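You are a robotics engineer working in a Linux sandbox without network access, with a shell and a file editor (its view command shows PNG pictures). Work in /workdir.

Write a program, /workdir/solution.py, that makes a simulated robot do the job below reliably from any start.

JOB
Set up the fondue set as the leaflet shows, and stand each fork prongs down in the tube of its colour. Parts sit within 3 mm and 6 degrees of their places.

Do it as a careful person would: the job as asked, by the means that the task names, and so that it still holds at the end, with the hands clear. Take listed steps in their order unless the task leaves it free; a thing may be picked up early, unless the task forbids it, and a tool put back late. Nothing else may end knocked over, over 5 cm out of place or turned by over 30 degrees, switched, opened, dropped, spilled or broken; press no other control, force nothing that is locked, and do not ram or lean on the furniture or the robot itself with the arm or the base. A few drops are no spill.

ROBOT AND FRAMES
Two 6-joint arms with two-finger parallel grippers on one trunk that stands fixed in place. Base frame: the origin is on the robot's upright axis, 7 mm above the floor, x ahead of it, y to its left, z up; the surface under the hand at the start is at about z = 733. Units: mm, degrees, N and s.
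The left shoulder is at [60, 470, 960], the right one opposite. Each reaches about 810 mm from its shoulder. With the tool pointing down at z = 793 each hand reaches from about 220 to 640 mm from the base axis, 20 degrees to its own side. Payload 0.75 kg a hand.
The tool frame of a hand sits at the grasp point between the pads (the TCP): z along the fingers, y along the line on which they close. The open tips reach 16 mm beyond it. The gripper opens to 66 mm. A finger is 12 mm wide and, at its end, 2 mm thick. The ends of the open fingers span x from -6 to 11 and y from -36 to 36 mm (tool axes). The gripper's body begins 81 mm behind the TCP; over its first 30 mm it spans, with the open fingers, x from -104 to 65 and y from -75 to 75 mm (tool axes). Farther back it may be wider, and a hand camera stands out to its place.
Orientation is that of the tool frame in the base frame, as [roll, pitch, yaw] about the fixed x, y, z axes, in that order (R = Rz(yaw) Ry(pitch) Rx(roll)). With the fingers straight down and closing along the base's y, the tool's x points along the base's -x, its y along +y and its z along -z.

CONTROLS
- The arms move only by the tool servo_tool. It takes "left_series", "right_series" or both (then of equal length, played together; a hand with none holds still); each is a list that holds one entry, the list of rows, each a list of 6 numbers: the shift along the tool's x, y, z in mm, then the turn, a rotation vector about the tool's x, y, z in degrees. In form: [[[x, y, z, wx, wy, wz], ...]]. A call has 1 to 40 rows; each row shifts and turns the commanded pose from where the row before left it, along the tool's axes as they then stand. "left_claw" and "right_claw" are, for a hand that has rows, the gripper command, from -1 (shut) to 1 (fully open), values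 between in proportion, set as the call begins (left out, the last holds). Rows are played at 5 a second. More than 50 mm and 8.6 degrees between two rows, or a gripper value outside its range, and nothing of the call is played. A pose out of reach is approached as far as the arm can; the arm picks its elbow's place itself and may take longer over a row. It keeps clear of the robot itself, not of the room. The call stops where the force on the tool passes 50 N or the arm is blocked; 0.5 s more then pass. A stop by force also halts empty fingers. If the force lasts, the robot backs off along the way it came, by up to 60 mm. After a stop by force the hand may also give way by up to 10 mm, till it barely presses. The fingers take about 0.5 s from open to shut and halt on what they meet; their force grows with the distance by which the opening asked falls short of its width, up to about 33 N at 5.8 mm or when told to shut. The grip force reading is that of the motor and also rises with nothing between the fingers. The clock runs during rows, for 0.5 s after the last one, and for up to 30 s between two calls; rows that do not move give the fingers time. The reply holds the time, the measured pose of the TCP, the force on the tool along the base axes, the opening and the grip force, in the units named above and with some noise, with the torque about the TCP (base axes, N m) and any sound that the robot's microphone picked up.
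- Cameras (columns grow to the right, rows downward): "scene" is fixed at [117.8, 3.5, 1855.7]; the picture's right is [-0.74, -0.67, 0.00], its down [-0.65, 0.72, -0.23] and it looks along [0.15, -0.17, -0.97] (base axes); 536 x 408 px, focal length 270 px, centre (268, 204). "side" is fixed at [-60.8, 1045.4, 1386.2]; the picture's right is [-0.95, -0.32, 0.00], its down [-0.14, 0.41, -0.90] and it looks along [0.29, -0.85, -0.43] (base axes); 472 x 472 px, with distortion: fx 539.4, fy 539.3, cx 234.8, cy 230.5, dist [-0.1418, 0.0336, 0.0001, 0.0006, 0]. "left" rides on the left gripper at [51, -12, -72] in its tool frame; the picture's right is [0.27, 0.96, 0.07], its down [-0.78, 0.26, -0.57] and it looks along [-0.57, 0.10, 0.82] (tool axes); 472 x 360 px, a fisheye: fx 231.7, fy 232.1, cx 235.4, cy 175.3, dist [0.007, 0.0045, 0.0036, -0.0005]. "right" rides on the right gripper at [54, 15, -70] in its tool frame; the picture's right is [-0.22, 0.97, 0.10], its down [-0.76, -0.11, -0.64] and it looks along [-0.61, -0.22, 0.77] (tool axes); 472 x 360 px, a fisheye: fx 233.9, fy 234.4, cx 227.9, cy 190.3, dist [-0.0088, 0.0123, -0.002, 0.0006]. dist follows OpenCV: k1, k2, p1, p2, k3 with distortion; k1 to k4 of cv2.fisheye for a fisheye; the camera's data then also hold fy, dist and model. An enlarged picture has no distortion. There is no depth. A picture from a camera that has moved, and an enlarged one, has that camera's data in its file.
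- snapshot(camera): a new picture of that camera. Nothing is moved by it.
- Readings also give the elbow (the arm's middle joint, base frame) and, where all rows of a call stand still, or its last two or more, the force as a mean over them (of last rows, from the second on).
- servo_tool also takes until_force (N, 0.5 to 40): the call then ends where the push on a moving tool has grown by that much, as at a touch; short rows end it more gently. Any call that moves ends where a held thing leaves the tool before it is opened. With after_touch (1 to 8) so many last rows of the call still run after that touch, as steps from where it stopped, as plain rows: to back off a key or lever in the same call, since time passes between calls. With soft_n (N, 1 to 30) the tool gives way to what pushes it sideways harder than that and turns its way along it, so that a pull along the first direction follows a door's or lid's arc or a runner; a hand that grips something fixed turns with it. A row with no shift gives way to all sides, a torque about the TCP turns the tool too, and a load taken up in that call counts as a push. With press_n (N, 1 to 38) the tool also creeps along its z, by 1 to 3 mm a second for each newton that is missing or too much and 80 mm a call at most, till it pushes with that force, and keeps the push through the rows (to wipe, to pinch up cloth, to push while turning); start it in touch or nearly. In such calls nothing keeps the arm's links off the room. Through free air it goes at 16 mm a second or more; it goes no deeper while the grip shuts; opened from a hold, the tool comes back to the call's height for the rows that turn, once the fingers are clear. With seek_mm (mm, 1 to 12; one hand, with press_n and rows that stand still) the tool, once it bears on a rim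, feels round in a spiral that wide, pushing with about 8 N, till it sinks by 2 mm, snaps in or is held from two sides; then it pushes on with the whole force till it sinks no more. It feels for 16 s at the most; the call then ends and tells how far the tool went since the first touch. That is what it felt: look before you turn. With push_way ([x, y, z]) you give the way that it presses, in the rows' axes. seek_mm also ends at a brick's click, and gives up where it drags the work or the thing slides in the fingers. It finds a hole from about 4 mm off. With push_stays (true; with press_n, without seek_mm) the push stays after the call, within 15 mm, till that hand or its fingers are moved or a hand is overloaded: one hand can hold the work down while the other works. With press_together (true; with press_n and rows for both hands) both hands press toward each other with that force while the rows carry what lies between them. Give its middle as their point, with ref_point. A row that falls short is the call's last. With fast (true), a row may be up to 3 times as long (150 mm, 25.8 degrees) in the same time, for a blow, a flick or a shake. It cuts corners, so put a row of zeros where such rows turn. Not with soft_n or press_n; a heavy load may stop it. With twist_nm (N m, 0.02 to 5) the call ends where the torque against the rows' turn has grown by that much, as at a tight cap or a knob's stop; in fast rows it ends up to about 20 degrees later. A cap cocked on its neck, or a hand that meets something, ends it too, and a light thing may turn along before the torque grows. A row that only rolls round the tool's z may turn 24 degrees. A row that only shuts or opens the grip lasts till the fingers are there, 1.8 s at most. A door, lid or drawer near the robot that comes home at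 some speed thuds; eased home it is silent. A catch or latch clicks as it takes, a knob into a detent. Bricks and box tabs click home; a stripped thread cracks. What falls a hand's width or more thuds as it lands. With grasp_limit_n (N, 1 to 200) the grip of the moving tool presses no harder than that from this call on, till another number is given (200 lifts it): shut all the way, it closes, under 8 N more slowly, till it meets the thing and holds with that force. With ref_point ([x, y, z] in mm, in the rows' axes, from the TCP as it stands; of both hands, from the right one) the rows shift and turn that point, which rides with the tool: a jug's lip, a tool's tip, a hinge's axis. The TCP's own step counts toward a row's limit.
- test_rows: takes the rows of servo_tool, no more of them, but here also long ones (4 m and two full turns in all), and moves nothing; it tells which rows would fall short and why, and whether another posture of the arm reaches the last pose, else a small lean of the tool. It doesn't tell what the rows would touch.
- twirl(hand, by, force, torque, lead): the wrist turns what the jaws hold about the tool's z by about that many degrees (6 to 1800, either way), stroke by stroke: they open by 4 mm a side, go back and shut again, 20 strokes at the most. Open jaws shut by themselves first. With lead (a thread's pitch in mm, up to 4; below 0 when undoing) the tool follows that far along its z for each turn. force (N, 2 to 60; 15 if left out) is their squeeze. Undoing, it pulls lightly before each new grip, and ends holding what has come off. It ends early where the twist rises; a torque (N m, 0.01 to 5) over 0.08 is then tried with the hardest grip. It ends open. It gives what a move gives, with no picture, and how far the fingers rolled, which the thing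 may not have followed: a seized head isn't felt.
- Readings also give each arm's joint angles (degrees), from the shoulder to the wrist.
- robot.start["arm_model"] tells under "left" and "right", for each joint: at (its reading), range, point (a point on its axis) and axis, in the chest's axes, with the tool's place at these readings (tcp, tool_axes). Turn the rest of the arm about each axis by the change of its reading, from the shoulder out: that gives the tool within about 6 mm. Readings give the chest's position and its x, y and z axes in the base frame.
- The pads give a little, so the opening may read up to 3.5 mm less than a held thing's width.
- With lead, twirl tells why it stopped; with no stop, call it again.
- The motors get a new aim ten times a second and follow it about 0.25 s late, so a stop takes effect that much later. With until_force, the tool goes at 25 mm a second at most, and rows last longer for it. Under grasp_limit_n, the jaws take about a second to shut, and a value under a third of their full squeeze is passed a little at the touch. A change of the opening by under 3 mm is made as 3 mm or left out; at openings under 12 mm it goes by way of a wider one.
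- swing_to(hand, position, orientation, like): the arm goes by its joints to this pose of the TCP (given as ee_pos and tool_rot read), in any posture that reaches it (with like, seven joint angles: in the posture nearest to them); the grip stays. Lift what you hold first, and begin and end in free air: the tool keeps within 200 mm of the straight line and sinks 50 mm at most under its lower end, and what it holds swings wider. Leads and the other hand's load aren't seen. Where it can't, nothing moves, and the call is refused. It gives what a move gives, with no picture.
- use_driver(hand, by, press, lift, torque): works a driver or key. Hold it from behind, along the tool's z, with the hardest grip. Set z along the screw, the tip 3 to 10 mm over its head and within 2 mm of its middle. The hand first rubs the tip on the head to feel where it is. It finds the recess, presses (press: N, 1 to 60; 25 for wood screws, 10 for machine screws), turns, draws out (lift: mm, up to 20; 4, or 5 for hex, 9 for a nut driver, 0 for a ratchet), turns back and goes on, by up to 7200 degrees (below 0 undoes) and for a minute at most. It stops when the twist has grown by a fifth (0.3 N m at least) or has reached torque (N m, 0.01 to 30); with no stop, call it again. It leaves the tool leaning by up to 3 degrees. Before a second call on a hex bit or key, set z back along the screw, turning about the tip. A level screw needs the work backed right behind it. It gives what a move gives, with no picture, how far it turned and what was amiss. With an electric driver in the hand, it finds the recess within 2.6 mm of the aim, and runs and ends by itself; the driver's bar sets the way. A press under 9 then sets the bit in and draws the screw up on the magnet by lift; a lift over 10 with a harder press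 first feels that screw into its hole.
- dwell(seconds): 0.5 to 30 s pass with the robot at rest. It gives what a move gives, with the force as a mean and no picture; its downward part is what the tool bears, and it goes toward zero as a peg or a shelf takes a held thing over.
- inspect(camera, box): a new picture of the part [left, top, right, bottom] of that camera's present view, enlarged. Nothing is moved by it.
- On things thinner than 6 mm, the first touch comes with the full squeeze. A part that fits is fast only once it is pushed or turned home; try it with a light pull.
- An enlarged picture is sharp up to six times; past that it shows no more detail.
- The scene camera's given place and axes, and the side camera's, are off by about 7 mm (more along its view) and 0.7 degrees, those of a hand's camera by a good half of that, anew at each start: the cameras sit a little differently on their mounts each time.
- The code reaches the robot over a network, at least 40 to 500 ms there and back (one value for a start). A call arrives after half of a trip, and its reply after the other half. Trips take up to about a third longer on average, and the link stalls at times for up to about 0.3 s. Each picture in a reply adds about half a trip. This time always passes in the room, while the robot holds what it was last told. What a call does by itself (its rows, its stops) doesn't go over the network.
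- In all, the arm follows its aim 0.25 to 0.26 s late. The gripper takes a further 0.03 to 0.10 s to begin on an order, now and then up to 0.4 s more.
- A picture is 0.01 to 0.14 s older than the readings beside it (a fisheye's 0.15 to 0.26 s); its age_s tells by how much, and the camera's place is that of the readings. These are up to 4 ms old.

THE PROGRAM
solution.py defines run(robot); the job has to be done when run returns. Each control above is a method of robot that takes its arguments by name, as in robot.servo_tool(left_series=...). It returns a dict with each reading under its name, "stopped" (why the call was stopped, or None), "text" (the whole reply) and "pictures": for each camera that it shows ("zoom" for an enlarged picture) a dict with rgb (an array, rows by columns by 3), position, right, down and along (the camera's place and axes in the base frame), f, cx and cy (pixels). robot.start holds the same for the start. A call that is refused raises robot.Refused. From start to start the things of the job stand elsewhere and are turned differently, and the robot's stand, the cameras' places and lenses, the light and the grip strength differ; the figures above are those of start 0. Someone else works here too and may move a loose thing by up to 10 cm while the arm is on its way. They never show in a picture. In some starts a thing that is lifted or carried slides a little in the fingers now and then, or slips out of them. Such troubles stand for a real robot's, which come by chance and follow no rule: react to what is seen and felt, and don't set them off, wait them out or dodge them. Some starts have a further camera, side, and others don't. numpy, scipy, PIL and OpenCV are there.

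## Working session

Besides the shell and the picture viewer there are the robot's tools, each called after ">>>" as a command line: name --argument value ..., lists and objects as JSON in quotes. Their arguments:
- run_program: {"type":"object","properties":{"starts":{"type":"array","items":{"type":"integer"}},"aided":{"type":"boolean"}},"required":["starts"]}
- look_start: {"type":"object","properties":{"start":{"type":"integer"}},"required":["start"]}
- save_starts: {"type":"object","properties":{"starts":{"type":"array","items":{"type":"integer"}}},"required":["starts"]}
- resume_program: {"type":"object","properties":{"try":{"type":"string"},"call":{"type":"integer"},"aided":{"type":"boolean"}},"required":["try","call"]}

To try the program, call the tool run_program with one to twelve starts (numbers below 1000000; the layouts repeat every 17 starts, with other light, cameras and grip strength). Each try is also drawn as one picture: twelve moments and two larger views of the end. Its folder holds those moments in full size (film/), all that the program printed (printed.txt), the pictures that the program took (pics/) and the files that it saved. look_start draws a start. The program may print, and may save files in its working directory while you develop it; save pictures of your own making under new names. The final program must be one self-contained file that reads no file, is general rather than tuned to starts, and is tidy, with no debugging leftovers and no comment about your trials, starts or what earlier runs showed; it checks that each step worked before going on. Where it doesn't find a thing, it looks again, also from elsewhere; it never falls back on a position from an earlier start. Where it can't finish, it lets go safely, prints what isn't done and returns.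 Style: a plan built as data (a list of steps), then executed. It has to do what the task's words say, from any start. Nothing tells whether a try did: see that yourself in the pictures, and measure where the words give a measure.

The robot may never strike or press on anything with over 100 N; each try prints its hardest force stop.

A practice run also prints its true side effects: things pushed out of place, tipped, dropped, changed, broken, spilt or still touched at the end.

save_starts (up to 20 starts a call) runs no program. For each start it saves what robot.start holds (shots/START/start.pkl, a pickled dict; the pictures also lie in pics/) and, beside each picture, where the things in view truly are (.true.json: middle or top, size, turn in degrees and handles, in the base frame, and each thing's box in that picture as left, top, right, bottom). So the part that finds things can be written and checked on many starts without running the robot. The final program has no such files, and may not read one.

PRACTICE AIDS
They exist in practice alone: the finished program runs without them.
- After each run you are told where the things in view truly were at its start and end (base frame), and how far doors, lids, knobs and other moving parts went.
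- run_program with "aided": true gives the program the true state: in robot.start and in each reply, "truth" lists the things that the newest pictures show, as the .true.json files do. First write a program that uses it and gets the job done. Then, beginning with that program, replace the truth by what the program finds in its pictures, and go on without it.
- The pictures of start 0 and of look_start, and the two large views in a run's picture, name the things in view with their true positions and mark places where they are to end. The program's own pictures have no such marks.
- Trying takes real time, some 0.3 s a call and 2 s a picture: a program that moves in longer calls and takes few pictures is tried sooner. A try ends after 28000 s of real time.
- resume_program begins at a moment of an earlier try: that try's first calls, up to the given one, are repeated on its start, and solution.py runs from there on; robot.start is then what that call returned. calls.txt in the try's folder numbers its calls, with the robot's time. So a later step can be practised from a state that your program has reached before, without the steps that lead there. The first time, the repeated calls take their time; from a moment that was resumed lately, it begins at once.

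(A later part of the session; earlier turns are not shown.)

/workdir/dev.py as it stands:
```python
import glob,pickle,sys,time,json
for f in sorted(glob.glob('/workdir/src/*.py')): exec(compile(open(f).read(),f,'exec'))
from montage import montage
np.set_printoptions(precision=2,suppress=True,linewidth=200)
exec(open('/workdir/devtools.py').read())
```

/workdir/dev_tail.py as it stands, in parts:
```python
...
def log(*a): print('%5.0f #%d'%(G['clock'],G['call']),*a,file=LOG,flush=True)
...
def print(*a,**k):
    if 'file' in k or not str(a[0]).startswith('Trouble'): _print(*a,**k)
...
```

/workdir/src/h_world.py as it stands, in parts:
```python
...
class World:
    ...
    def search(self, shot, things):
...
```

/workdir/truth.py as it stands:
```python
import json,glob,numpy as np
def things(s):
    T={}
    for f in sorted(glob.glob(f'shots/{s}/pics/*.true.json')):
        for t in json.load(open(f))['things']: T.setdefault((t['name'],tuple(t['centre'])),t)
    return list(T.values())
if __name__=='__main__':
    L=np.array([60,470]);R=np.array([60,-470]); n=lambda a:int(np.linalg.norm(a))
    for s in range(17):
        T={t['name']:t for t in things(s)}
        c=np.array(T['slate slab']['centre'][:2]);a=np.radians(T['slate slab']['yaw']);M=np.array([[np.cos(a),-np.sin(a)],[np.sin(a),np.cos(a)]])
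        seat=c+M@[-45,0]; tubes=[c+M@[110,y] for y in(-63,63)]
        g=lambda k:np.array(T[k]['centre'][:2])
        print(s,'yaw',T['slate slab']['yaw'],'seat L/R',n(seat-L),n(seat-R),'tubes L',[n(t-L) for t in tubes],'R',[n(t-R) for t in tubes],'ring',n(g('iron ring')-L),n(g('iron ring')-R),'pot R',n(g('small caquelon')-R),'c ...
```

```bash
cd /workdir && cat dev_tail.py x_rdrop.py build.sh t_st.py t_172b.py lr.sh; ls runs | tail -30; df -h . | tail -1
```

```text
# ======== dev instrumentation ========
import time, traceback, pickle, os
np.set_printoptions(precision=1,suppress=True,linewidth=200)
LOG=open('log.txt','w'); G={'truth':[], 'n':0,'clock':0,'t0':time.time(),'call':0,'shots':[]}
def log(*a): print('%5.0f #%d'%(G['clock'],G['call']),*a,file=LOG,flush=True)
def watch(n):
    w=G.get('w'); T={t['name']:t for t in G['truth']}
    for name,th in ((('burner cover',w.cover),('burner cup',w.cup),('small caquelon',w.pot),('slate slab',w.cup)) if w else ()):
        if not th.seated: G.pop(name,None)
        elif name in T:
            p=np.r_[T[name]['centre'],T[name]['yaw']]
            if name in G and np.abs(p-G[name]).sum()>0: log('SHIFT',name,p-G[name],n,'since',G[name+'#'])
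            G[name]=p; G[name+'#']=G['call']
class Spy:
    def __init__(s,r): s.r=r; s.start=r.start; s.Refused=r.Refused
    def __getattr__(s,n):
        def f(**k):
            r=getattr(s.r,n)(**k); G['call']+=1; G['clock']=r.get('clock',G['clock']); G['reply']=r
            if r.get('truth'): G['truth']=r['truth']; watch(n)
            if r.get('stopped'): log('STOPPED',*[r[s+k] for s in('left','right') if s in r['stopped'] for k in('_wrist_force','_joint angles','_opening')])
            for line in r.get('text','').split('\n'):
                if any(w in line.lower() for w in('sound','thud','click','heard')): log('SOUND',line[:150])
            return r
        return f
def wrapm(cls,name,after=None,before=None):
    old=getattr(cls,name)
    def new(*a,**k):
        if before: before(*a,**k)
        r=old(*a,**k)
        if after: after(r,*a,**k)
        return r
    setattr(cls,name,staticmethod(new) if isinstance(cls.__dict__[name],staticmethod) else new)
def sd(w,a,b): return np.sqrt(np.diag(w.belief.doubt(a,b)))
def _pre(w,shot,thing,jolt=None,news=True,margin=0): G['pre']=shot.back@thing.pose
def _meas(fit,w,shot,thing,jolt=None,news=True,margin=0):
    G["w"]=w
    if not shot.arm and jolt is None and (thing.parent is w.table or thing.parent is w.slab and fit.length>600): return
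    if not hasattr(shot,'n'): G['n']+=1; shot.n=G['n']; shot.out=np.ascontiguousarray((255*(shot.image.rgb[...,::-1]/255.)**.7).astype('u1'))
    if not shot.arm:
        mv=gap(G['pre'],shot.back@thing.pose); G.setdefault('top',[]).append('%s%s %.2f/%d%s'%(thing.name.split()[-1 if not thing.colour else 0][:4],'*'*thing.seated,fit.score,fit.length,' MOVED %.1f %.1f'%mv if sum(mv)>.01 else ''))
        draw(shot.out,w,shot,thing,(0,0,255) if fit.good else (255,0,255)); return
    c=shift(*thing.shape.middle); d=unstep(inverse(G['pre']@c)@fit.at@c)
    log('   pic',shot.n,thing.name,'score %.2f len %d'%(fit.score,fit.length),'d',d,'' if fit.good else 'MISS')
    if fit.length>0:
        draw(shot.out,w,shot,thing,(0,0,255) if fit.good else (255,0,255)); cv2.imwrite('o%03d.jpg'%shot.n,shot.out,[1,85])
    if KEEP and shot.arm: G['shots'].append(dict(n=shot.n,name=thing.name,kind=thing.kind.name,pic=dict(rgb=shot.image.rgb,f=shot.image.f,cx=shot.image.centre[0]+.5,cy=shot.image.centre[1]+.5),at=shot.back@thing.pose,pre=G['pre'],score=fit.score,hand=shot.back@shot.arm.hand.pose,opening=shot.arm.opening,held=shot.arm.held is thing,table=shot.back@w.table.pose,others=[(t.kind.name,shot.back@t.pose) for t in w.others(thing)]))
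KEEP=False
wrapm(World,'measure',_meas,_pre)
def true_rel(w,thing):
    """truth of a thing (nearest of its kind) relative to the true slab, next to the belief"""
    T=G['truth']; sl=[t for t in T if t['name']=='slate slab']; c=apply(thing.pose,CENTRE[thing.kind.name]); C=[t for t in T if NAMES.get(t['name']) is thing.kind]
    if sl: G['slab']=flat(*sl[0]['centre'],sl[0]['yaw'])@shift(z=-43.5)
    if not C or 'slab' not in G: return ''
    t=min(C,key=lambda t:norm(c-t['centre'])); rel=apply(inverse(G['slab']),t['centre'])
    return 'true %s yaw %.0f tilt %s belief-true %s'%(rel,wrap(t['yaw']-yaw_of(G['slab'])),t['tilt'],apply(inverse(w.slab.pose),c)-rel)
def _look(r,w,arm,points,things,most=2):
    th=things[-1][0]; log('  ',th.name,'tilt %.1f'%tilt_of(th.pose),true_rel(w,th),*(['inhand',th.local[:3,3],'sd',sd(w,th,w.slab)[:3]] if th is arm.held and th.kind is FORK else []))
wrapm(World,'look',_look)
wrapm(World,'find',lambda r,w,sh,se,th:log('find',th.name,(th.middle,round(tilt_of(th.pose)),true_rel(w,th)) if th.located else 'NOT FOUND'))
def _srv(shot,w):
    log('survey',', '.join(G.pop('top',[])))
    if hasattr(shot,'n'): cv2.imwrite('s%03d.jpg'%shot.n,shot.out,[1,80])
wrapm(World,'survey',_srv)
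def _ins(r,k,step,*a): log('DONE',step.part.name,'error %.2f'%step.error(),unstep(inverse(step.place)@step.part.local),true_rel(k.world,step.part))
wrapm(Worker,'install',_ins)
wrapm(Worker,'find_mount',lambda f,k,arm,v:log('mount' if f else 'NOMOUNT',k.world.belief.mean[arm.camera.index]))
wrapm(Worker,'calibrate',lambda r,k,arm:log('calib',arm.side,'off',k.world.belief.mean[arm.offsets],'base',k.world.belief.mean[arm.base.index],'cam',k.world.belief.mean[arm.camera.index],'sd',sd(k.world,arm.hand,k.world.slab)))
wrapm(Planner,'move_for',lambda m,p,th,*a,**k:log('MOVE',th.name,m.arm.side,'cost %.1f'%m.cost,'grasp',[g is m.grasp for g in th.kind.grasps].index(True),'final' if m.spot is None else apply(m.spot,th.shape.middle),'DRAG'*bool(m.track),'real %.0f'%(time.time()-G['t0'])))
def _str(r,arm,tool,*a,**k): log('     straight err',arm.hand.pose[:3,3]-tool[:3,3],'%.1f'%gap(arm.hand.pose,tool)[1],'open',arm.opening)
wrapm(Arm,'straight',_str)
def _crp(r,arm,tool,point,*a,**k): log('     creep err',apply(arm.hand.pose,point)-apply(tool,point),'%.1f'%gap(arm.hand.pose,tool)[1],'sl',''.join('-0+'[int(round(v))+1] for v in arm.slack),'open',arm.opening)
wrapm(Arm,'creep',_crp)
wrapm(Arm,'grip',lambda r,arm,o,*a,**k:log('   grip',o,'->',arm.opening,G['reply'][arm.side+'_grip_force']))
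G['moves']=[]
wrapm(Arm,'regain',None,lambda arm:log('REGAIN',arm.side,arm.friction.mean.T.ravel()))
def _fb(arm,path,free=True): G['mv']=dict(side=arm.side,q0=arm.joints.copy(),goal=path[-1],rows=len(path),free=free,s0=arm.slack.copy())
def _fa(r,arm,path,free=True):
    fr=chain(arm.joints); lev=np.zeros(6)
    if arm.held and arm.mass: m=apply(fr[-1]@arm.held.local,arm.held.shape.middle); lev=np.array([np.cross(m-f[:3,3],UP)@f[:3,k] for f,k in zip(fr,JOINT_AXES)])
    G['moves'].append(dict(G['mv'],q=arm.joints.copy(),cmd=arm.command.copy(),slack=arm.slack.copy(),held=arm.held.kind.name if arm.held and arm.mass else '',lev=lev,F=np.r_[G['reply'][arm.side+'_wrist_force'],G['reply'][arm.side+'_moment']],call=G['call']))
wrapm(Arm,'follow',_fa,_fb)
wrapm(Worker,'travel',lambda r,k,arm,tool:log('   travel',arm.side,'err',arm.hand.pose[:3,3]-tool[:3,3],'q',np.round(arm.joints).astype(int),'open',arm.opening))
wrapm(Worker,'entered',lambda r,th,t,d:log('   entered',r,'%.1f %.1f'%(apply(th.pose-t,th.kind.sole)[:,2].max(),norm(apply(th.pose-t,d*UP)[:2]))))
wrapm(Arm,'sink',lambda r,arm,tool,point,*a:log('   sink',arm.offset(tool,point)))
wrapm(Arm,'hover',lambda r,arm,tool,point,h,*a,**k:log('   hover',h,arm.offset(tool,point)))
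_init=Trouble.__init__
def dump(w,name):
    fr=[w.table,w.overhead]+w.things+[f for a in w.arms for f in(a.base,a.hand,a.camera)]; ix=lambda f:next((i for i,g in enumerate(fr) if g is f),None)
    pickle.dump(dict(mean=w.belief.mean,cov=w.belief.covariance,frames=[(ix(f.parent),f.nominal,getattr(f,'seated',0)) for f in fr],arms=[dict(joints=a.joints,opening=a.opening,claw=a.claw,parked=a.parked,held=ix(a.held)) for a in w.arms],ground=G.get('ground')),open(name,'wb'))
wrapm(Planner,'mark_ground',lambda r,p:G.update(ground=p.ground))
def _ti(s,*a):
    log('TROUBLE',*a); _init(s,*a)
    if 'w' in G: dump(G['w'],'state%d.pkl'%G['call'])
Trouble.__init__=_ti
_run=run
def run(robot):
    pickle.dump({k:v for k,v in robot.start.items()},open('start.pkl','wb'))
    try: (experiment if 'experiment' in globals() else _run)(Spy(robot))
    except Exception: log(traceback.format_exc()); print(traceback.format_exc()[-160:])
    final(); log('END real %.0f'%(time.time()-G['t0']))
    pickle.dump(G['moves'],open('moves.pkl','wb'))
    if KEEP: pickle.dump(G['shots'],open('shots.pkl','wb'))
_print=print
def print(*a,**k):
    if 'file' in k or not str(a[0]).startswith('Trouble'): _print(*a,**k)
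_mk=make_plan
def make_plan(w,t): G['plan']=_mk(w,t); return G['plan']
def final():
    w=G.get('w')
    for st in G.get('plan',[]):
        if st.part: log('FINAL',st.part.name,'tries',st.tries,'error %.2f'%st.error(),true_rel(w,st.part))
wrapm(Planner,'hoist',lambda h,p,arm:len(h)>1 and log('HOIST',h[1][:3,3]-h[0][:3,3],'burden %.1f'%burden(arm.joints,arm.mass)))
wrapm(Arm,'ease',lambda r,arm,tool,point,*a:log('   ease',arm.offset(tool,point)))
def _mc(r,shot,fork,fit,screens):
    if fit.good!=r.good: log('COLOUR',fork.colour,r.good,'score %.2f'%fit.score,'hand' if shot.arm else 'top')
wrapm(World,'by_colour',_mc)
wrapm(Planner,'move_for',None,lambda p,th,t,r,s=(),aside=False:(aside and log('ASIDE',th.name),dump(p.world,'plan%d.pkl'%G['call']) if aside or th.missed else 0))

import random
def _flag(k,arm,step): G['ins']=arm.held
wrapm(Worker,'insert',None,_flag)
_follow=Arm.follow
def _fol(arm,path,free=True):
    th=G.pop('ins',None) if arm.held else None
    if th is None or id(th) in G or not (th.kind is RING or th.kind is COVER): return _follow(arm,path,free)
    G[id(th)]=1
    if th.kind is COVER and random.random()<.5: return _follow(arm,path,free)
    P=np.array([(arm.tool_at(q)@th.local)[:2,3] for q in path]); d=np.linalg.norm(P-P[-1],axis=1); want=random.uniform(0,110 if th.kind is RING else 55); n=int(np.argmin(abs(d-want)))
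    _follow(arm,path[:n+1],free); arm.grip(arm.opening+12); log('DROP',th.name,'%.0f'%d[n]); arm.held=None; arm.load(0)
    arm.straight(shift(z=20)@arm.hand.pose,10); arm.held=th; arm.grip(0); raise Trouble('injected drop')
Arm.follow=_fol
def experiment(robot):
    random.seed(os.urandom(8))
    k=Worker(robot); w=k.world; tubes=next(filter(None, (attempt(k, k.prepare) for _ in range(TRIES))), None); plan=make_plan(w,tubes); plan=plan[:7]
    while step := next_step(plan):
        step.tries += 1; log('STEP',step.text,step.tries,step.part and ('%.2f'%step.error(),step.part.faded))
        attempt(k, k.install, step, plan); attempt(k, k.look_over); judge(plan)
    print([int(s.done) for s in plan],[s.tries for s in plan])
#!/bin/bash
# build.sh            -> final program;  build.sh dev [extra.py] -> instrumented
cd /workdir
cat src/*.py > solution.py
if [ "$1" = dev ]; then cat devtools.py dev_tail.py $2 >> solution.py; fi
python3 -m py_compile solution.py && wc -l solution.py
exec(open('dev.py').read())
def load(run,call):
    st=pickle.load(open(f'runs/{run}/start.pkl','rb'))
    class R: start=st; Refused=KeyError
    k=Worker(R); w=k.world; S=pickle.load(open(f'runs/{run}/state{call}.pkl','rb'))
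    fr=[w.table,w.overhead]+w.things+[f for a in w.arms for f in(a.base,a.hand,a.camera)]
    for f,(p,n,s) in zip(fr,S['frames']):
        if not isinstance(f.parent,Arm): f.parent=None if p is None else fr[p]
        f.nominal=n; f.seated=s
    w.belief.mean,w.belief.covariance=S['mean'],S['cov']; k.planner.ground=S['ground']
    for a,d in zip(w.arms,S['arms']): a.joints,a.opening,a.claw,a.parked=d['joints'],d['opening'],d['claw'],d['parked']; a.held=None if d['held'] is None else fr[d['held']]
    return k,w
import sys
argv=sys.argv; __name__='x'
exec(open('t_sv.py').read())
d='runs/070_start172'; some_start=pickle.load(open('shots/133/start.pkl','rb'))
fs=sorted(glob.glob(d+'/pics/*.json'),key=lambda f:int(os.path.basename(f).split('_')[0]))
st=dict(some_start); st['pictures']=dict(st['pictures'],scene=pic(d+'/pics/000_scene.json'))
class R: start=st
w=World(R)
for a in w.arms: a.parked=True
def shot_of(n):
    i=next(k for k,f in enumerate(fs) if os.path.basename(f).startswith('%03d_scene'%n)); whole=pic(fs[i]); m=len(tile_boxes(whole,733))
    return Shot(join_tiles(whole,[pic(f) for f in fs[i+1:i+1+m]],w.overhead.pose,733),w.overhead)
ims=[]; F=[]; bc=World.by_colour
def spy(*a): r=bc(*a); F.append(r); return r
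def survey(n,th=None):
    s=shot_of(n); w.top_shot=lambda:s; t0=time.time(); w.survey()
    print(n,[(t.name[-5:],round(t.shortfall)) for t in w.things if t.seated and t.shortfall>0],[t.name for t in w.things if t.seated and t.faded])
    if th:
        print('  ',th.name,th.located and (apply(inverse(w.slab.pose),th.pose[:3,3]),round(tilt_of(th.pose)),w.measure(s,th,news=False).score,np.sqrt(np.diag(w.belief.doubt(th,w.slab)))),'t%.0f'%(time.time()-t0))
        out=np.ascontiguousarray((255*(s.image.rgb[...,::-1]/255.)**.7).astype('u1'))
        if th.located: draw(out,w,s,th,(0,0,255))
        p=s.image.pixels(apply(s.back@w.slab.pose,np.array([[-80,-20,30.]])))[0].astype(int); ims.append(out[p[1]-150:p[1]+150,p[0]-150:p[0]+150])
survey(4)
plan=make_plan(w,dict(zip(COLOURS,TUBES)))
def seat(st): th=st.part=next(p for p in st.parts if not p.seated); th.seated=True; th.faded=False; th.put(w.slab,st.place,loose((.5,.5,.2,.3,.3,1)))
for s_ in plan[:6]: seat(s_)
survey(462); w.ring.lose(); survey(530,w.ring); survey(931); survey(1028); seat(plan[6]); survey(1153); w.cover.lose(); survey(1153,w.cover); w.ring.lose(); seat(plan[2]); w.ring.missed=[np.zeros(3)]; survey(1153,w.ring)
montage(ims,'m.png',3,420)
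#!/bin/bash
# steps and troubles from the first drop of $3 on
sed -n "/DROP ${3:-iron}/,\$p" runs/$1_start$2/log.txt | grep -E "DROP|STEP|TROUBLE|ASIDE|MOVE |find |DONE|STOPPED|Error" | sed -E 's/^ *[0-9]+ //; s/ +/ /g; s/\[ /[/g; s/ \]/]/g; s/belief-true/b-t/; s/(burner|iron|fuel|stove|the) //g; s/ grasp [0-9]+//; s/np.//g; s/STEP [a-z]+ (a )?([a-z]+)[a-z ]*/STEP \2 /; s/DONE ([a-z]+) error ([0-9.]+).*/DONE \1 \2/; s/TROUBLE/T/; s/true .*yaw [-0-9]+ //' | cut -c1-85 | grep -v "has left" | tr '\n' '|' | fold -w 220; echo
068_start157
068_start158
068_start159
068_start160
069_start156
069_start157
069_start160
069_start161
069_start162
069_start163
070_start164
070_start165
070_start166
070_start167
070_start168
070_start169
070_start170
070_start171
070_start172
070_start173
072_start157
072_start158
072_start161
072_start162
072_start165
072_start167
072_start169
072_start170
072_start171
072_start172
/dev/vda        252G   19G   63G  24% /
```

```bash
cd /workdir && for s in 157 158 161 162 165 167 169 170 171 172; do echo "== $s"; grep -E "find burner|DROP" runs/072_start$s/log.txt | tail -n +3 | cut -c1-200 | sed -E 's/ +/ /g'; done; cat t_sv.py; cat t_sv2.py
```

```text
== 157
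 960 #472 DROP iron ring 16
 1085 #528 find burner cup (array([498.7, -96.6, 841. ]), 2, 'true [-52.7 -26.7 27.5] yaw -16 tilt 1 belief-true [ 12.3 -34.7 84.8]')
== 158
 402 #230 DROP burner cover 51
 413 #244 find burner cover (array([409.4, -19.1, 748.4]), 34, 'true [ -78.2 -113.6 20.5] yaw 54 tilt 35 belief-true [-0.6 1.3 -8.2]')
 1104 #652 DROP iron ring 9
== 161
 376 #239 DROP burner cover 57
 387 #250 find burner cover (array([430.1, -68.5, 760.5]), 16, 'true [-98.8 -79.1 26.5] yaw 5 tilt 16 belief-true [-1.8 0.4 -3.7]')
 817 #507 DROP iron ring 18
== 162
 776 #495 DROP iron ring 82
== 165
 844 #491 DROP iron ring 58
== 167
 176 #92 find burner cup (array([ 568.5, -249.5, 746.9]), 0, 'true [ -4.2 201.3 11.5] yaw -111 tilt 0 belief-true [ 0.1 -0.2 -0.8]')
 231 #118 find burner cup (array([ 565.5, -238.4, 746.9]), 0, 'true [ -5. 188.1 11.5] yaw -106 tilt 0 belief-true [ 0.8 -0. -0.7]')
 1164 #564 DROP iron ring 41
== 169
 494 #310 DROP burner cover 16
 508 #327 find burner cover (array([ 602.5, -130.4, 779.9]), 23, 'true [-20.5 -40.3 40.5] yaw 17 tilt 24 belief-true [-0.8 0.1 -2.2]')
 1098 #665 DROP iron ring 54
 1148 #705 find burner cover (array([ 620.3, -112.1, 782.7]), 19, 'true [-31.5 -29.2 45.5] yaw 18 tilt 18 belief-true [-17.2 0.8 -3.9]')
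 1363 #837 find burner cover (array([ 311. , -195.3, 746.6]), 0, 'true [ 127.7 -296. 7.5] yaw -7 tilt 0 belief-true [-1.3 -1.3 -0.1]')
== 170
 290 #193 find burner cover (array([320.9, -65.9, 741.9]), 0, 'true [ -1. 173.8 7.5] yaw 112 tilt 0 belief-true [ 0. -0. -0.1]')
 730 #476 DROP iron ring 34
== 171
 146 #96 find burner cup (array([ 360.1, -155.7, 744.7]), 0, 'true [ 32.1 -180.6 10.5] yaw -161 tilt 0 belief-true [-2. -0.9 -0. ]')
 393 #248 DROP burner cover 50
 406 #265 find burner cover (array([437.4, -20.1, 763.1]), 20, 'true [ -79.7 -105.7 24.5] yaw -9 tilt 21 belief-true [-1.7 1.6 -3.3]')
 934 #597 DROP iron ring 59
 996 #639 find burner cover (array([524.4, -32. , 779.3]), 5, 'true [ -4.2 -135.1 15.5] yaw 5 tilt 11 belief-true [-48.8 107.7 26. ]')
 1094 #689 find burner cover (array([ 451.5, -108.5, 753.8]), 6, 'true [ -4.2 -135.1 15.5] yaw 5 tilt 11 belief-true [23.7 30. -0.4]')
 1586 #992 find burner cover (array([ 322. , -252. , 745.7]), 0, 'true [ 124.2 -271.8 11.5] yaw 10 tilt 18 belief-true [ 1.9 -0.6 -4. ]')
 1795 #1126 find burner cover (array([382.9, -60.2, 745.5]), 0, 'true [ -47.6 -170.8 7.5] yaw 30 tilt 0 belief-true [ 1.6 -0.6 -0.5]')
== 172
 769 #516 DROP iron ring 92
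exec(open('dev.py').read())
import truth,os,re
def pic(f):
    d=json.load(open(f)); d['rgb']=cv2.imread(f[:-4]+'png')[...,::-1]; return d
def first_survey(d):
    fs=sorted(glob.glob(d+'/pics/*.json')); i=[k for k,f in enumerate(fs) if 'scene' in f][1]; tiles=[]
    n=len(tile_boxes(pic(fs[i]),733))
    return pic(fs[i]),[pic(f) for f in fs[i+1:i+1+n]]
runs={}
for d in sorted(glob.glob('runs/0[2-9]*_start*')):
    if os.path.exists(d+'/start.pkl') and len(glob.glob(d+'/pics/*scene.json'))>1: runs[int(d.split('start')[1])]=d
if __name__=='__main__':
  for s,d in sorted(runs.items())[int(sys.argv[1])::2]:
    class R: start=pickle.load(open(d+'/start.pkl','rb'))
    w=World(R); sc,tiles=first_survey(d); shot=Shot(join_tiles(sc,tiles,w.overhead.pose,733),w.overhead); w.top_shot=lambda:shot
    for a in w.arms: a.parked=True
    F=[]; out=[]; f0=Sighting.fit; fd=w.find
    def fit(self,*a,**k): r=f0(self,*a,**k); F.append(r); return r
    Sighting.fit=fit
    def find(shot,search,th):
        F.clear(); fd(shot,search,th)
        if not th.located: out.append('%s NONE'%th.name); return
        b=max(F,key=lambda f:f.score); o=max([f.score for f in F if norm(apply(f.at-b.at,th.shape.middle)[:2])>15]+[0]); T=[t for t in truth.things(s%17) if NAMES.get(t['name']) is th.kind]
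        e=min([norm(np.array(t['centre'][:2])-apply(th.pose,CENTRE[th.kind.name])[:2]) for t in T]) if T and th.kind is not LEAFLET else 0
        if th.kind is BLOCK or e>25: out.append('%s %.2f/%.2f%s'%(th.name[-8:],b.score,o,' WRONG %d'%e if e>25 else ''))
    w.find=find; w.survey(); Sighting.fit=f0
    print(s,'; '.join(out),flush=True)
import sys
argv=sys.argv; __name__='x'
exec(open('t_sv.py').read())
for d in glob.glob('runs/062_*'): runs[int(d.split('start')[1])]=d
some_start=pickle.load(open('shots/133/start.pkl','rb'))
for s,d in sorted(runs.items(),reverse=True)[int(argv[1])::2]:
    st=dict(some_start); st['pictures']=dict(st['pictures'],scene=pic(d+'/pics/000_scene.json'))
    class R: start=st
    w=World(R); sc,tiles=first_survey(d); shot=Shot(join_tiles(sc,tiles,w.overhead.pose,733),w.overhead); w.top_shot=lambda:shot
    for a in w.arms: a.parked=True
    F=[]; out=[]; fd=w.find; bc=World.by_colour
    def spy(*a): r=bc(*a); F.append(r); return r
    w.by_colour=spy
    def find(shot,search,th):
        F.clear(); fd(shot,search,th)
        if not th.located: out.append('%s NONE'%th.name); return
        v=lambda f:f.score/f.needed
        b=max(F,key=v); o=max([v(f) for f in F if norm(apply(f.at-b.at,th.shape.middle)[:2])>25]+[0]); T=[t for t in truth.things(s%17) if NAMES.get(t['name']) is th.kind]
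        e=min([norm(np.array(t['centre'][:2])-apply(th.pose,CENTRE[th.kind.name])[:2]) for t in T]) if T and th.kind is not LEAFLET else 0
        if (v(b)<1.2*max(o,1) and th.kind not in(REST,LEAFLET)) or e>25: out.append('%s %.2f/%.2f%s'%(th.name[-11:],v(b),o,' WRONG %d'%e if e>25 else ''))
    w.find=find
    try: w.survey()
    except Exception as e: out.append(repr(e))
    print(s,d[5:8],'; '.join(out),flush=True)
```

```bash
cd /workdir && ls -d runs/*/log.txt | wc -l; grep -l SHIFT runs/*/log.txt | wc -l; grep -l SHIFT runs/*/log.txt | head -1; python3 - <<'E'
import glob,re
import numpy as np
for f in sorted(glob.glob('runs/*/log.txt')):
    drop=False
    for l in open(f):
        if 'DROP' in l: drop=True
        if 'SHIFT' in l:
            m=re.search(r'SHIFT (.*?) \[(.*?)\]',l); v=np.array(m.group(2).split(),float)
            y=(v[3]+180)%360-180
            if abs(y)>7: print(f[5:17],'D' if drop else '',re.sub(' +',' ',l.strip())[:100])
E
```

```text
266
83
runs/045_start53/log.txt
072_start158  402 #230 SHIFT burner cup [ 1. 6. 0. -16.] servo_tool since 229
072_start165 D 930 #536 SHIFT burner cover [ 2. -4. 0. 11.] servo_tool since 535
072_start167  1164 #564 SHIFT burner cover [-9. -1. 1. 20.] servo_tool since 563
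072_start167 D 1646 #801 SHIFT burner cover [ 26. 2. 0. 301.] inspect since 800
072_start167 D 1646 #801 SHIFT burner cup [-7. 0. 0. 13.] inspect since 800
072_start170  730 #476 SHIFT burner cover [ 1. -10. 0. -15.] servo_tool since 475
072_start171 D 934 #597 SHIFT burner cover [-98. -55. -31. -9.] servo_tool since 596
072_start171 D 934 #597 SHIFT burner cup [ 3. 4. 0. -12.] servo_tool since 596
072_start171 D 1068 #661 SHIFT burner cup [-112. -256. -27. -17.] servo_tool since 660
072_start172  769 #516 SHIFT burner cover [ -2. 7. 1. -14.] servo_tool since 515
```

```bash
cd /workdir && grep -n "#7[89][0-9] \|#8[0-3][0-9] " runs/072_start167/log.txt | sed -E 's/ +/ /g' | cut -c1-260 | head -70
```

```text
953: 1613 #780 pic 185 slab score 0.53 len 1006 d [-0.1 0.1 -0.2 -0. 0. -0. ] 
954: 1613 #780 pic 186 slab score 0.48 len 311 d [ 0. -0. -0. -0. -0. -0.] 
955: 1613 #780 pic 185 stove leg score 0.55 len 118 d [-0. -0. -0. -0. -0. 0.] 
956: 1613 #780 pic 186 stove leg score 0.53 len 119 d [-0. -0. -0. -0. -0. 0.] 
957: 1613 #780 pic 185 stove leg score 0.00 len 0 d [ 0. -0. 0. 0. 0. 0.] MISS
958: 1613 #780 pic 186 stove leg score 0.00 len 0 d [ 0. -0. 0. 0. 0. 0.] MISS
959: 1613 #780 pic 185 stove leg score 0.00 len 0 d [-0. -0. -0. 0. 0. 0.] MISS
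960: 1613 #780 pic 186 stove leg score 0.00 len 0 d [-0. -0. -0. 0. 0. 0.] MISS
961: 1613 #780 pic 185 iron ring score 0.75 len 393 d [-0. 0. -0. 0. 0. 0.] 
962: 1613 #780 pic 186 iron ring score 0.73 len 440 d [-0. 0. -0. 0. 0. 0.] 
963: 1613 #780 iron ring tilt 0.7 true [-44.7 0.5 115.5] yaw 0 tilt 1 belief-true [ 0.2 -0.2 -1.3]
964: 1621 #781 creep err [-0.2 -0.2 -2.2] 0.5 sl 0+0--+ open 25.8
965: 1622 #782 creep err [-1. -0.3 -1.2] 0.3 sl 0-0++- open 25.8
966: 1624 #783 creep err [0.2 1.3 1.9] 0.8 sl 000--+ open 25.8
967: 1625 #784 creep err [-0.3 1. 1.4] 0.6 sl 000++- open 25.8
968: 1626 #785 creep err [-0.6 0.8 1.2] 0.5 sl 0000++ open 25.8
969: 1627 #786 creep err [-0.6 0.8 1.2] 0.5 sl 000-++ open 25.8
970: 1628 #787 creep err [-0.6 -0.9 0.6] 0.4 sl 000-++ open 25.8
971: 1629 #788 creep err [-0.6 -0.9 0. ] 0.4 sl 000--0 open 25.8
972: 1629 #788 hover 11.5 [-0.6 -0.9 12.1]
973: 1631 #789 creep err [-0. -0.2 1.9] 0.5 sl 0+0--+ open 25.8
974: 1632 #790 creep err [0.6 0.6 3.3] 0.6 sl 0+0--+ open 25.8
975: 1634 #791 creep err [ 0.5 -0. 1.9] 0.6 sl 0+0+0+ open 25.8
976: 1635 #792 creep err [0. 0.2 0.6] 0.5 sl 0+0+-- open 25.8
977: 1635 #792 sink [0. 0.2 1.9]
978: 1636 #794 pic 187 slab score 0.66 len 535 d [-0. 0. 0.1 0. -0. 0. ] 
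979: 1636 #794 pic 187 stove leg score 0.70 len 52 d [ 0. 0. -0. 0. -0. -0.] 
980: 1636 #794 pic 187 stove leg score 0.80 len 93 d [-0.1 0. -0. 0. 0.1 0. ] 
981: 1636 #794 pic 187 stove leg score 0.77 len 88 d [ 0. -0. -0. 0. 0. 0.] 
982: 1636 #794 pic 187 iron ring score 0.80 len 525 d [-0. 0. -0.2 -0.1 -0. 0. ] 
983: 1636 #794 iron ring tilt 0.4 true [-44.9 -0.4 102.5] yaw 0 tilt 0 belief-true [-0. 0.1 -1.3]
984: 1636 #796 pic 188 slab score 0.53 len 963 d [ 0.1 -0.1 0. -0. -0. 0. ] 
985: 1636 #796 pic 189 slab score 0.50 len 329 d [ 0. -0. 0. -0. 0. 0.] 
986: 1636 #796 pic 188 stove leg score 0.62 len 78 d [-0. 0. -0. -0. -0. -0.] 
987: 1636 #796 pic 189 stove leg score 0.62 len 79 d [-0. 0. -0. -0. -0. 0.] 
988: 1636 #796 pic 188 stove leg score 0.60 len 24 d [-0.1 -0. 0.1 0. -0. 0. ] 
989: 1636 #796 pic 189 stove leg score 0.60 len 24 d [-0. -0. 0. 0. -0. 0.] 
990: 1636 #796 pic 188 stove leg score 0.00 len 0 d [ 0. -0. 0. 0. 0. 0.] MISS
991: 1636 #796 pic 189 stove leg score 0.00 len 0 d [ 0. -0. 0. 0. 0. 0.] MISS
992: 1636 #796 pic 188 iron ring score 0.77 len 364 d [ 0.1 0. -0.4 -0.2 -0. 0.1] 
993: 1636 #796 pic 189 iron ring score 0.73 len 415 d [ 0. -0. -0. 0. 0. -0.] 
994: 1636 #796 iron ring tilt 0.6 true [-44.9 -0.4 102.5] yaw 0 tilt 0 belief-true [ 0. 0.2 -1.5]
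995: 1636 #796 entered True 2.2 0.2
996: 1636 #796 hover 2 [-0. 0.2 1.5]
997: 1644 #797 creep err [0. 0.7 1.3] 0.6 sl 0+0--- open 25.8
998: 1645 #798 creep err [-0.2 0.1 1.3] 0.4 sl 0+0-0+ open 25.8
999: 1645 #798 sink [-0.2 0.1 -0.8]
1000: 1646 #800 pic 190 slab score 0.67 len 560 d [ 0. -0. 0. -0. -0. 0.] 
1001: 1646 #800 pic 190 stove leg score 0.67 len 53 d [-0. -0. -0.1 0. -0. 0. ] 
1002: 1646 #800 pic 190 stove leg score 0.74 len 95 d [-0.1 0. -0.1 0. 0. 0. ] 
1003: 1646 #800 pic 190 stove leg score 0.71 len 89 d [ 0.1 -0.1 -0. -0. -0. 0. ] 
1004: 1646 #800 pic 190 iron ring score 0.82 len 505 d [-0.2 -0. 0.1 -0. -0.2 -0. ] 
1005: 1646 #800 iron ring tilt 0.4 true [-44.9 -0.4 100.5] yaw 0 tilt 0 belief-true [ 0. 0.2 -1.7]
1006: 1646 #801 SHIFT burner cover [ 26. 2. 0. 301.] inspect since 800
1007: 1646 #801 SHIFT burner cup [-7. 0. 0. 13.] inspect since 800
1008: 1646 #802 pic 191 slab score 0.50 len 965 d [-0.1 -0.1 -0.2 -0. 0. -0. ] 
1009: 1646 #802 pic 192 slab score 0.47 len 326 d [ 0. -0. -0. 0. -0. -0.] 
1010: 1646 #802 pic 191 stove leg score 0.57 len 117 d [-0. -0. -0. -0. -0. -0.] 
1011: 1646 #802 pic 192 stove leg score 0.59 len 117 d [-0. -0. 0. -0. -0. 0.] 
1012: 1646 #802 pic 191 stove leg score 0.60 len 23 d [-0. -0. 0. 0. -0. 0.] 
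1013: 1646 #802 pic 192 stove leg score 0.63 len 23 d [-0. -0. 0. 0. -0. 0.] 
1014: 1646 #802 pic 191 stove leg score 0.00 len 0 d [-0. 0. -0. 0. 0. 0.] MISS
1015: 1646 #802 pic 192 stove leg score 0.00 len 0 d [-0. 0. -0. 0. 0. 0.] MISS
1016: 1646 #802 pic 191 iron ring score 0.77 len 345 d [ 0. 0. -0. -0. -0. 0.] 
1017: 1646 #802 pic 192 iron ring score 0.72 len 394 d [ 0. -0. -0. -0. -0. 0.] 
1018: 1646 #802 iron ring tilt 0.4 true [-44.9 -0.4 100.5] yaw 0 tilt 0 belief-true [-0.1 -0.2 -1.6]
1019: 1654 #803 grip 37.8 -> 37.7 0.0
1020: 1657 #804 straight err [0.2 2. 5.4] 0.6 open 37.7
1021: 1658 #806 pic 193 slab score 0.57 len 557 d [ 0.1 -0. -0. -0. -0. 0. ] 
1022: 1658 #806 pic 193 iron ring score 0.83 len 571 d [ 0.1 -0.1 -0.7 -0. -0.1 -0.1] 
```

```bash
cd /workdir && sed -n '1023,$p' runs/072_start167/log.txt | sed -E 's/ +/ /g' | grep -v "slab score\|leg score\|creep" | cut -c1-330 | head -40; grep " survey " runs/072_start167/log.txt | sed -E 's/ +/ /g' | grep -oE "^ ?[0-9]+ #[0-9]+|cove\*? [0-9./]+|cup\*? [0-9./]+" | tr '\n' ' '
```

```text
 1658 #806 iron ring tilt 0.1 true [-44.9 -0.4 99.5] yaw 0 tilt 0 belief-true [-0. -0.3 -0.7]
 1658 #808 pic 194 iron ring score 0.69 len 408 d [-0.1 0.5 -0.2 0.1 0. 0. ] 
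 1658 #808 pic 195 iron ring score 0.68 len 395 d [-0. 0. -0. 0. 0. 0.] 
 1658 #808 iron ring tilt 0.1 true [-44.9 -0.4 99.5] yaw 0 tilt 0 belief-true [-0.1 0.1 -0.9]
 1658 #808 DONE iron ring error 0.14 [ 0. -0.3 -0.8 0. -0.1 -0.2] true [-44.9 -0.4 99.5] yaw 0 tilt 0 belief-true [-0.1 0.1 -0.8]
 1681 #821 survey slab 0.61/2176, leaf 0.60/1648, caqu 0.64/1429, ring* 0.68/1062, rest 0.52/1141, bloc 0.61/551, cove* 0.15/522, cup* 0.13/49, tin* 0.00/0, red 0.58/562, yell 0.53/553, gree 0.63/563, blue 0.64/558, leg* 0.69/41, leg* 0.59/30, leg* 0.64/58
 1681 #821 STEP put the cover on the burner 3 ('0.27', np.True_)
 1698 #822 travel right err [-0.3 1.7 1.9] q [ 15 38 88 74 53 -67] open 37.7
 1700 #824 pic 197 burner cover score 0.41 len 411 d [-0.3 -2.5 -0.2 -0.1 0.1 2.1] 
 1700 #824 burner cover tilt 0.1 true [-63.4 -22.3 46.5] yaw -43 tilt 0 belief-true [26.6 -5.3 -1.1]
 1700 #824 DONE burner cover error 0.62 [-0.5 -1.8 -1.1 -0. -0. 2.6] true [-63.4 -22.3 46.5] yaw -43 tilt 0 belief-true [26.6 -5.2 -1.1]
 1709 #835 survey slab 0.62/2176, leaf 0.60/1648, caqu 0.64/1429, ring* 0.69/1062, rest 0.52/1141, bloc 0.61/551, cove* 0.34/522, cup* 0.15/53, tin* 0.00/0, red 0.58/562, yell 0.54/553, gree 0.63/563, blue 0.64/558, leg* 0.70/41, leg* 0.62/30, leg* 0.65/58
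 1709 #835 FINAL burner cup tries 6 error 0.71 true [-44.2 -28.1 28.5] yaw 2 tilt 0 belief-true [-6.5 1.4 -1.5]
 1709 #835 FINAL fuel tin tries 1 error 0.29 true [-45.1 -1.4 35.5] yaw -107 tilt 0 belief-true [-1.7 1. -1.5]
 1709 #835 FINAL burner cover tries 3 error 0.62 true [-63.4 -22.3 46.5] yaw -43 tilt 0 belief-true [26.6 -5.2 -1.1]
 1709 #835 FINAL stove leg tries 1 error 0.05 true [-102.2 -33.1 61.5] yaw 161 tilt 0 belief-true [ 0.1 0. -0.8]
 1709 #835 FINAL stove leg tries 1 error 0.04 true [-45.3 65.8 61.5] yaw 60 tilt 0 belief-true [ 0.5 0.2 -0.7]
 1709 #835 FINAL stove leg tries 1 error 0.04 true [ 11.9 -32.9 61.5] yaw -19 tilt 0 belief-true [ 0.3 -0.1 -0.7]
 1709 #835 FINAL iron ring tries 2 error 0.14 true [-44.9 -0.4 99.5] yaw 0 tilt 0 belief-true [-0.1 0.1 -0.8]
 1709 #835 END real 1669
 6 #12  120 #62 cove 0.76/785 cup 0.64/655  176 #92 cove 0.76/785  231 #118 cove 0.76/785  356 #183 cove 0.77/785 cup* 0.56/577  464 #241 cove 0.76/785 cup* 0.65/455  653 #333 cove* 0.60/683 cup* 0.68/154  777 #389 cove* 0.57/683 cup* 0.69/150  889 #447 cove* 0.55/683 cup* 0.67/150  995 #501 cove* 0.57/710 cup* 0.69/150  1182 #579 cove* 0.08/683 cup* 0.13/160  1212 #593 cove* 0.08/679 cup* 0.55/173  1241 #607 cove* 0.08/679 cup* 0.56/177  1270 #621 cove* 0.08/679 cup* 0.59/177  1396 #676 cove* 0.34/730 cup* 0.65/187  1538 #749 cove* 0.61/725 cup* 0.59/164  1681 #821 cove* 0.15/522 cup* 0.13/49  1709 #835 cove* 0.34/522 cup* 0.15/53 
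```

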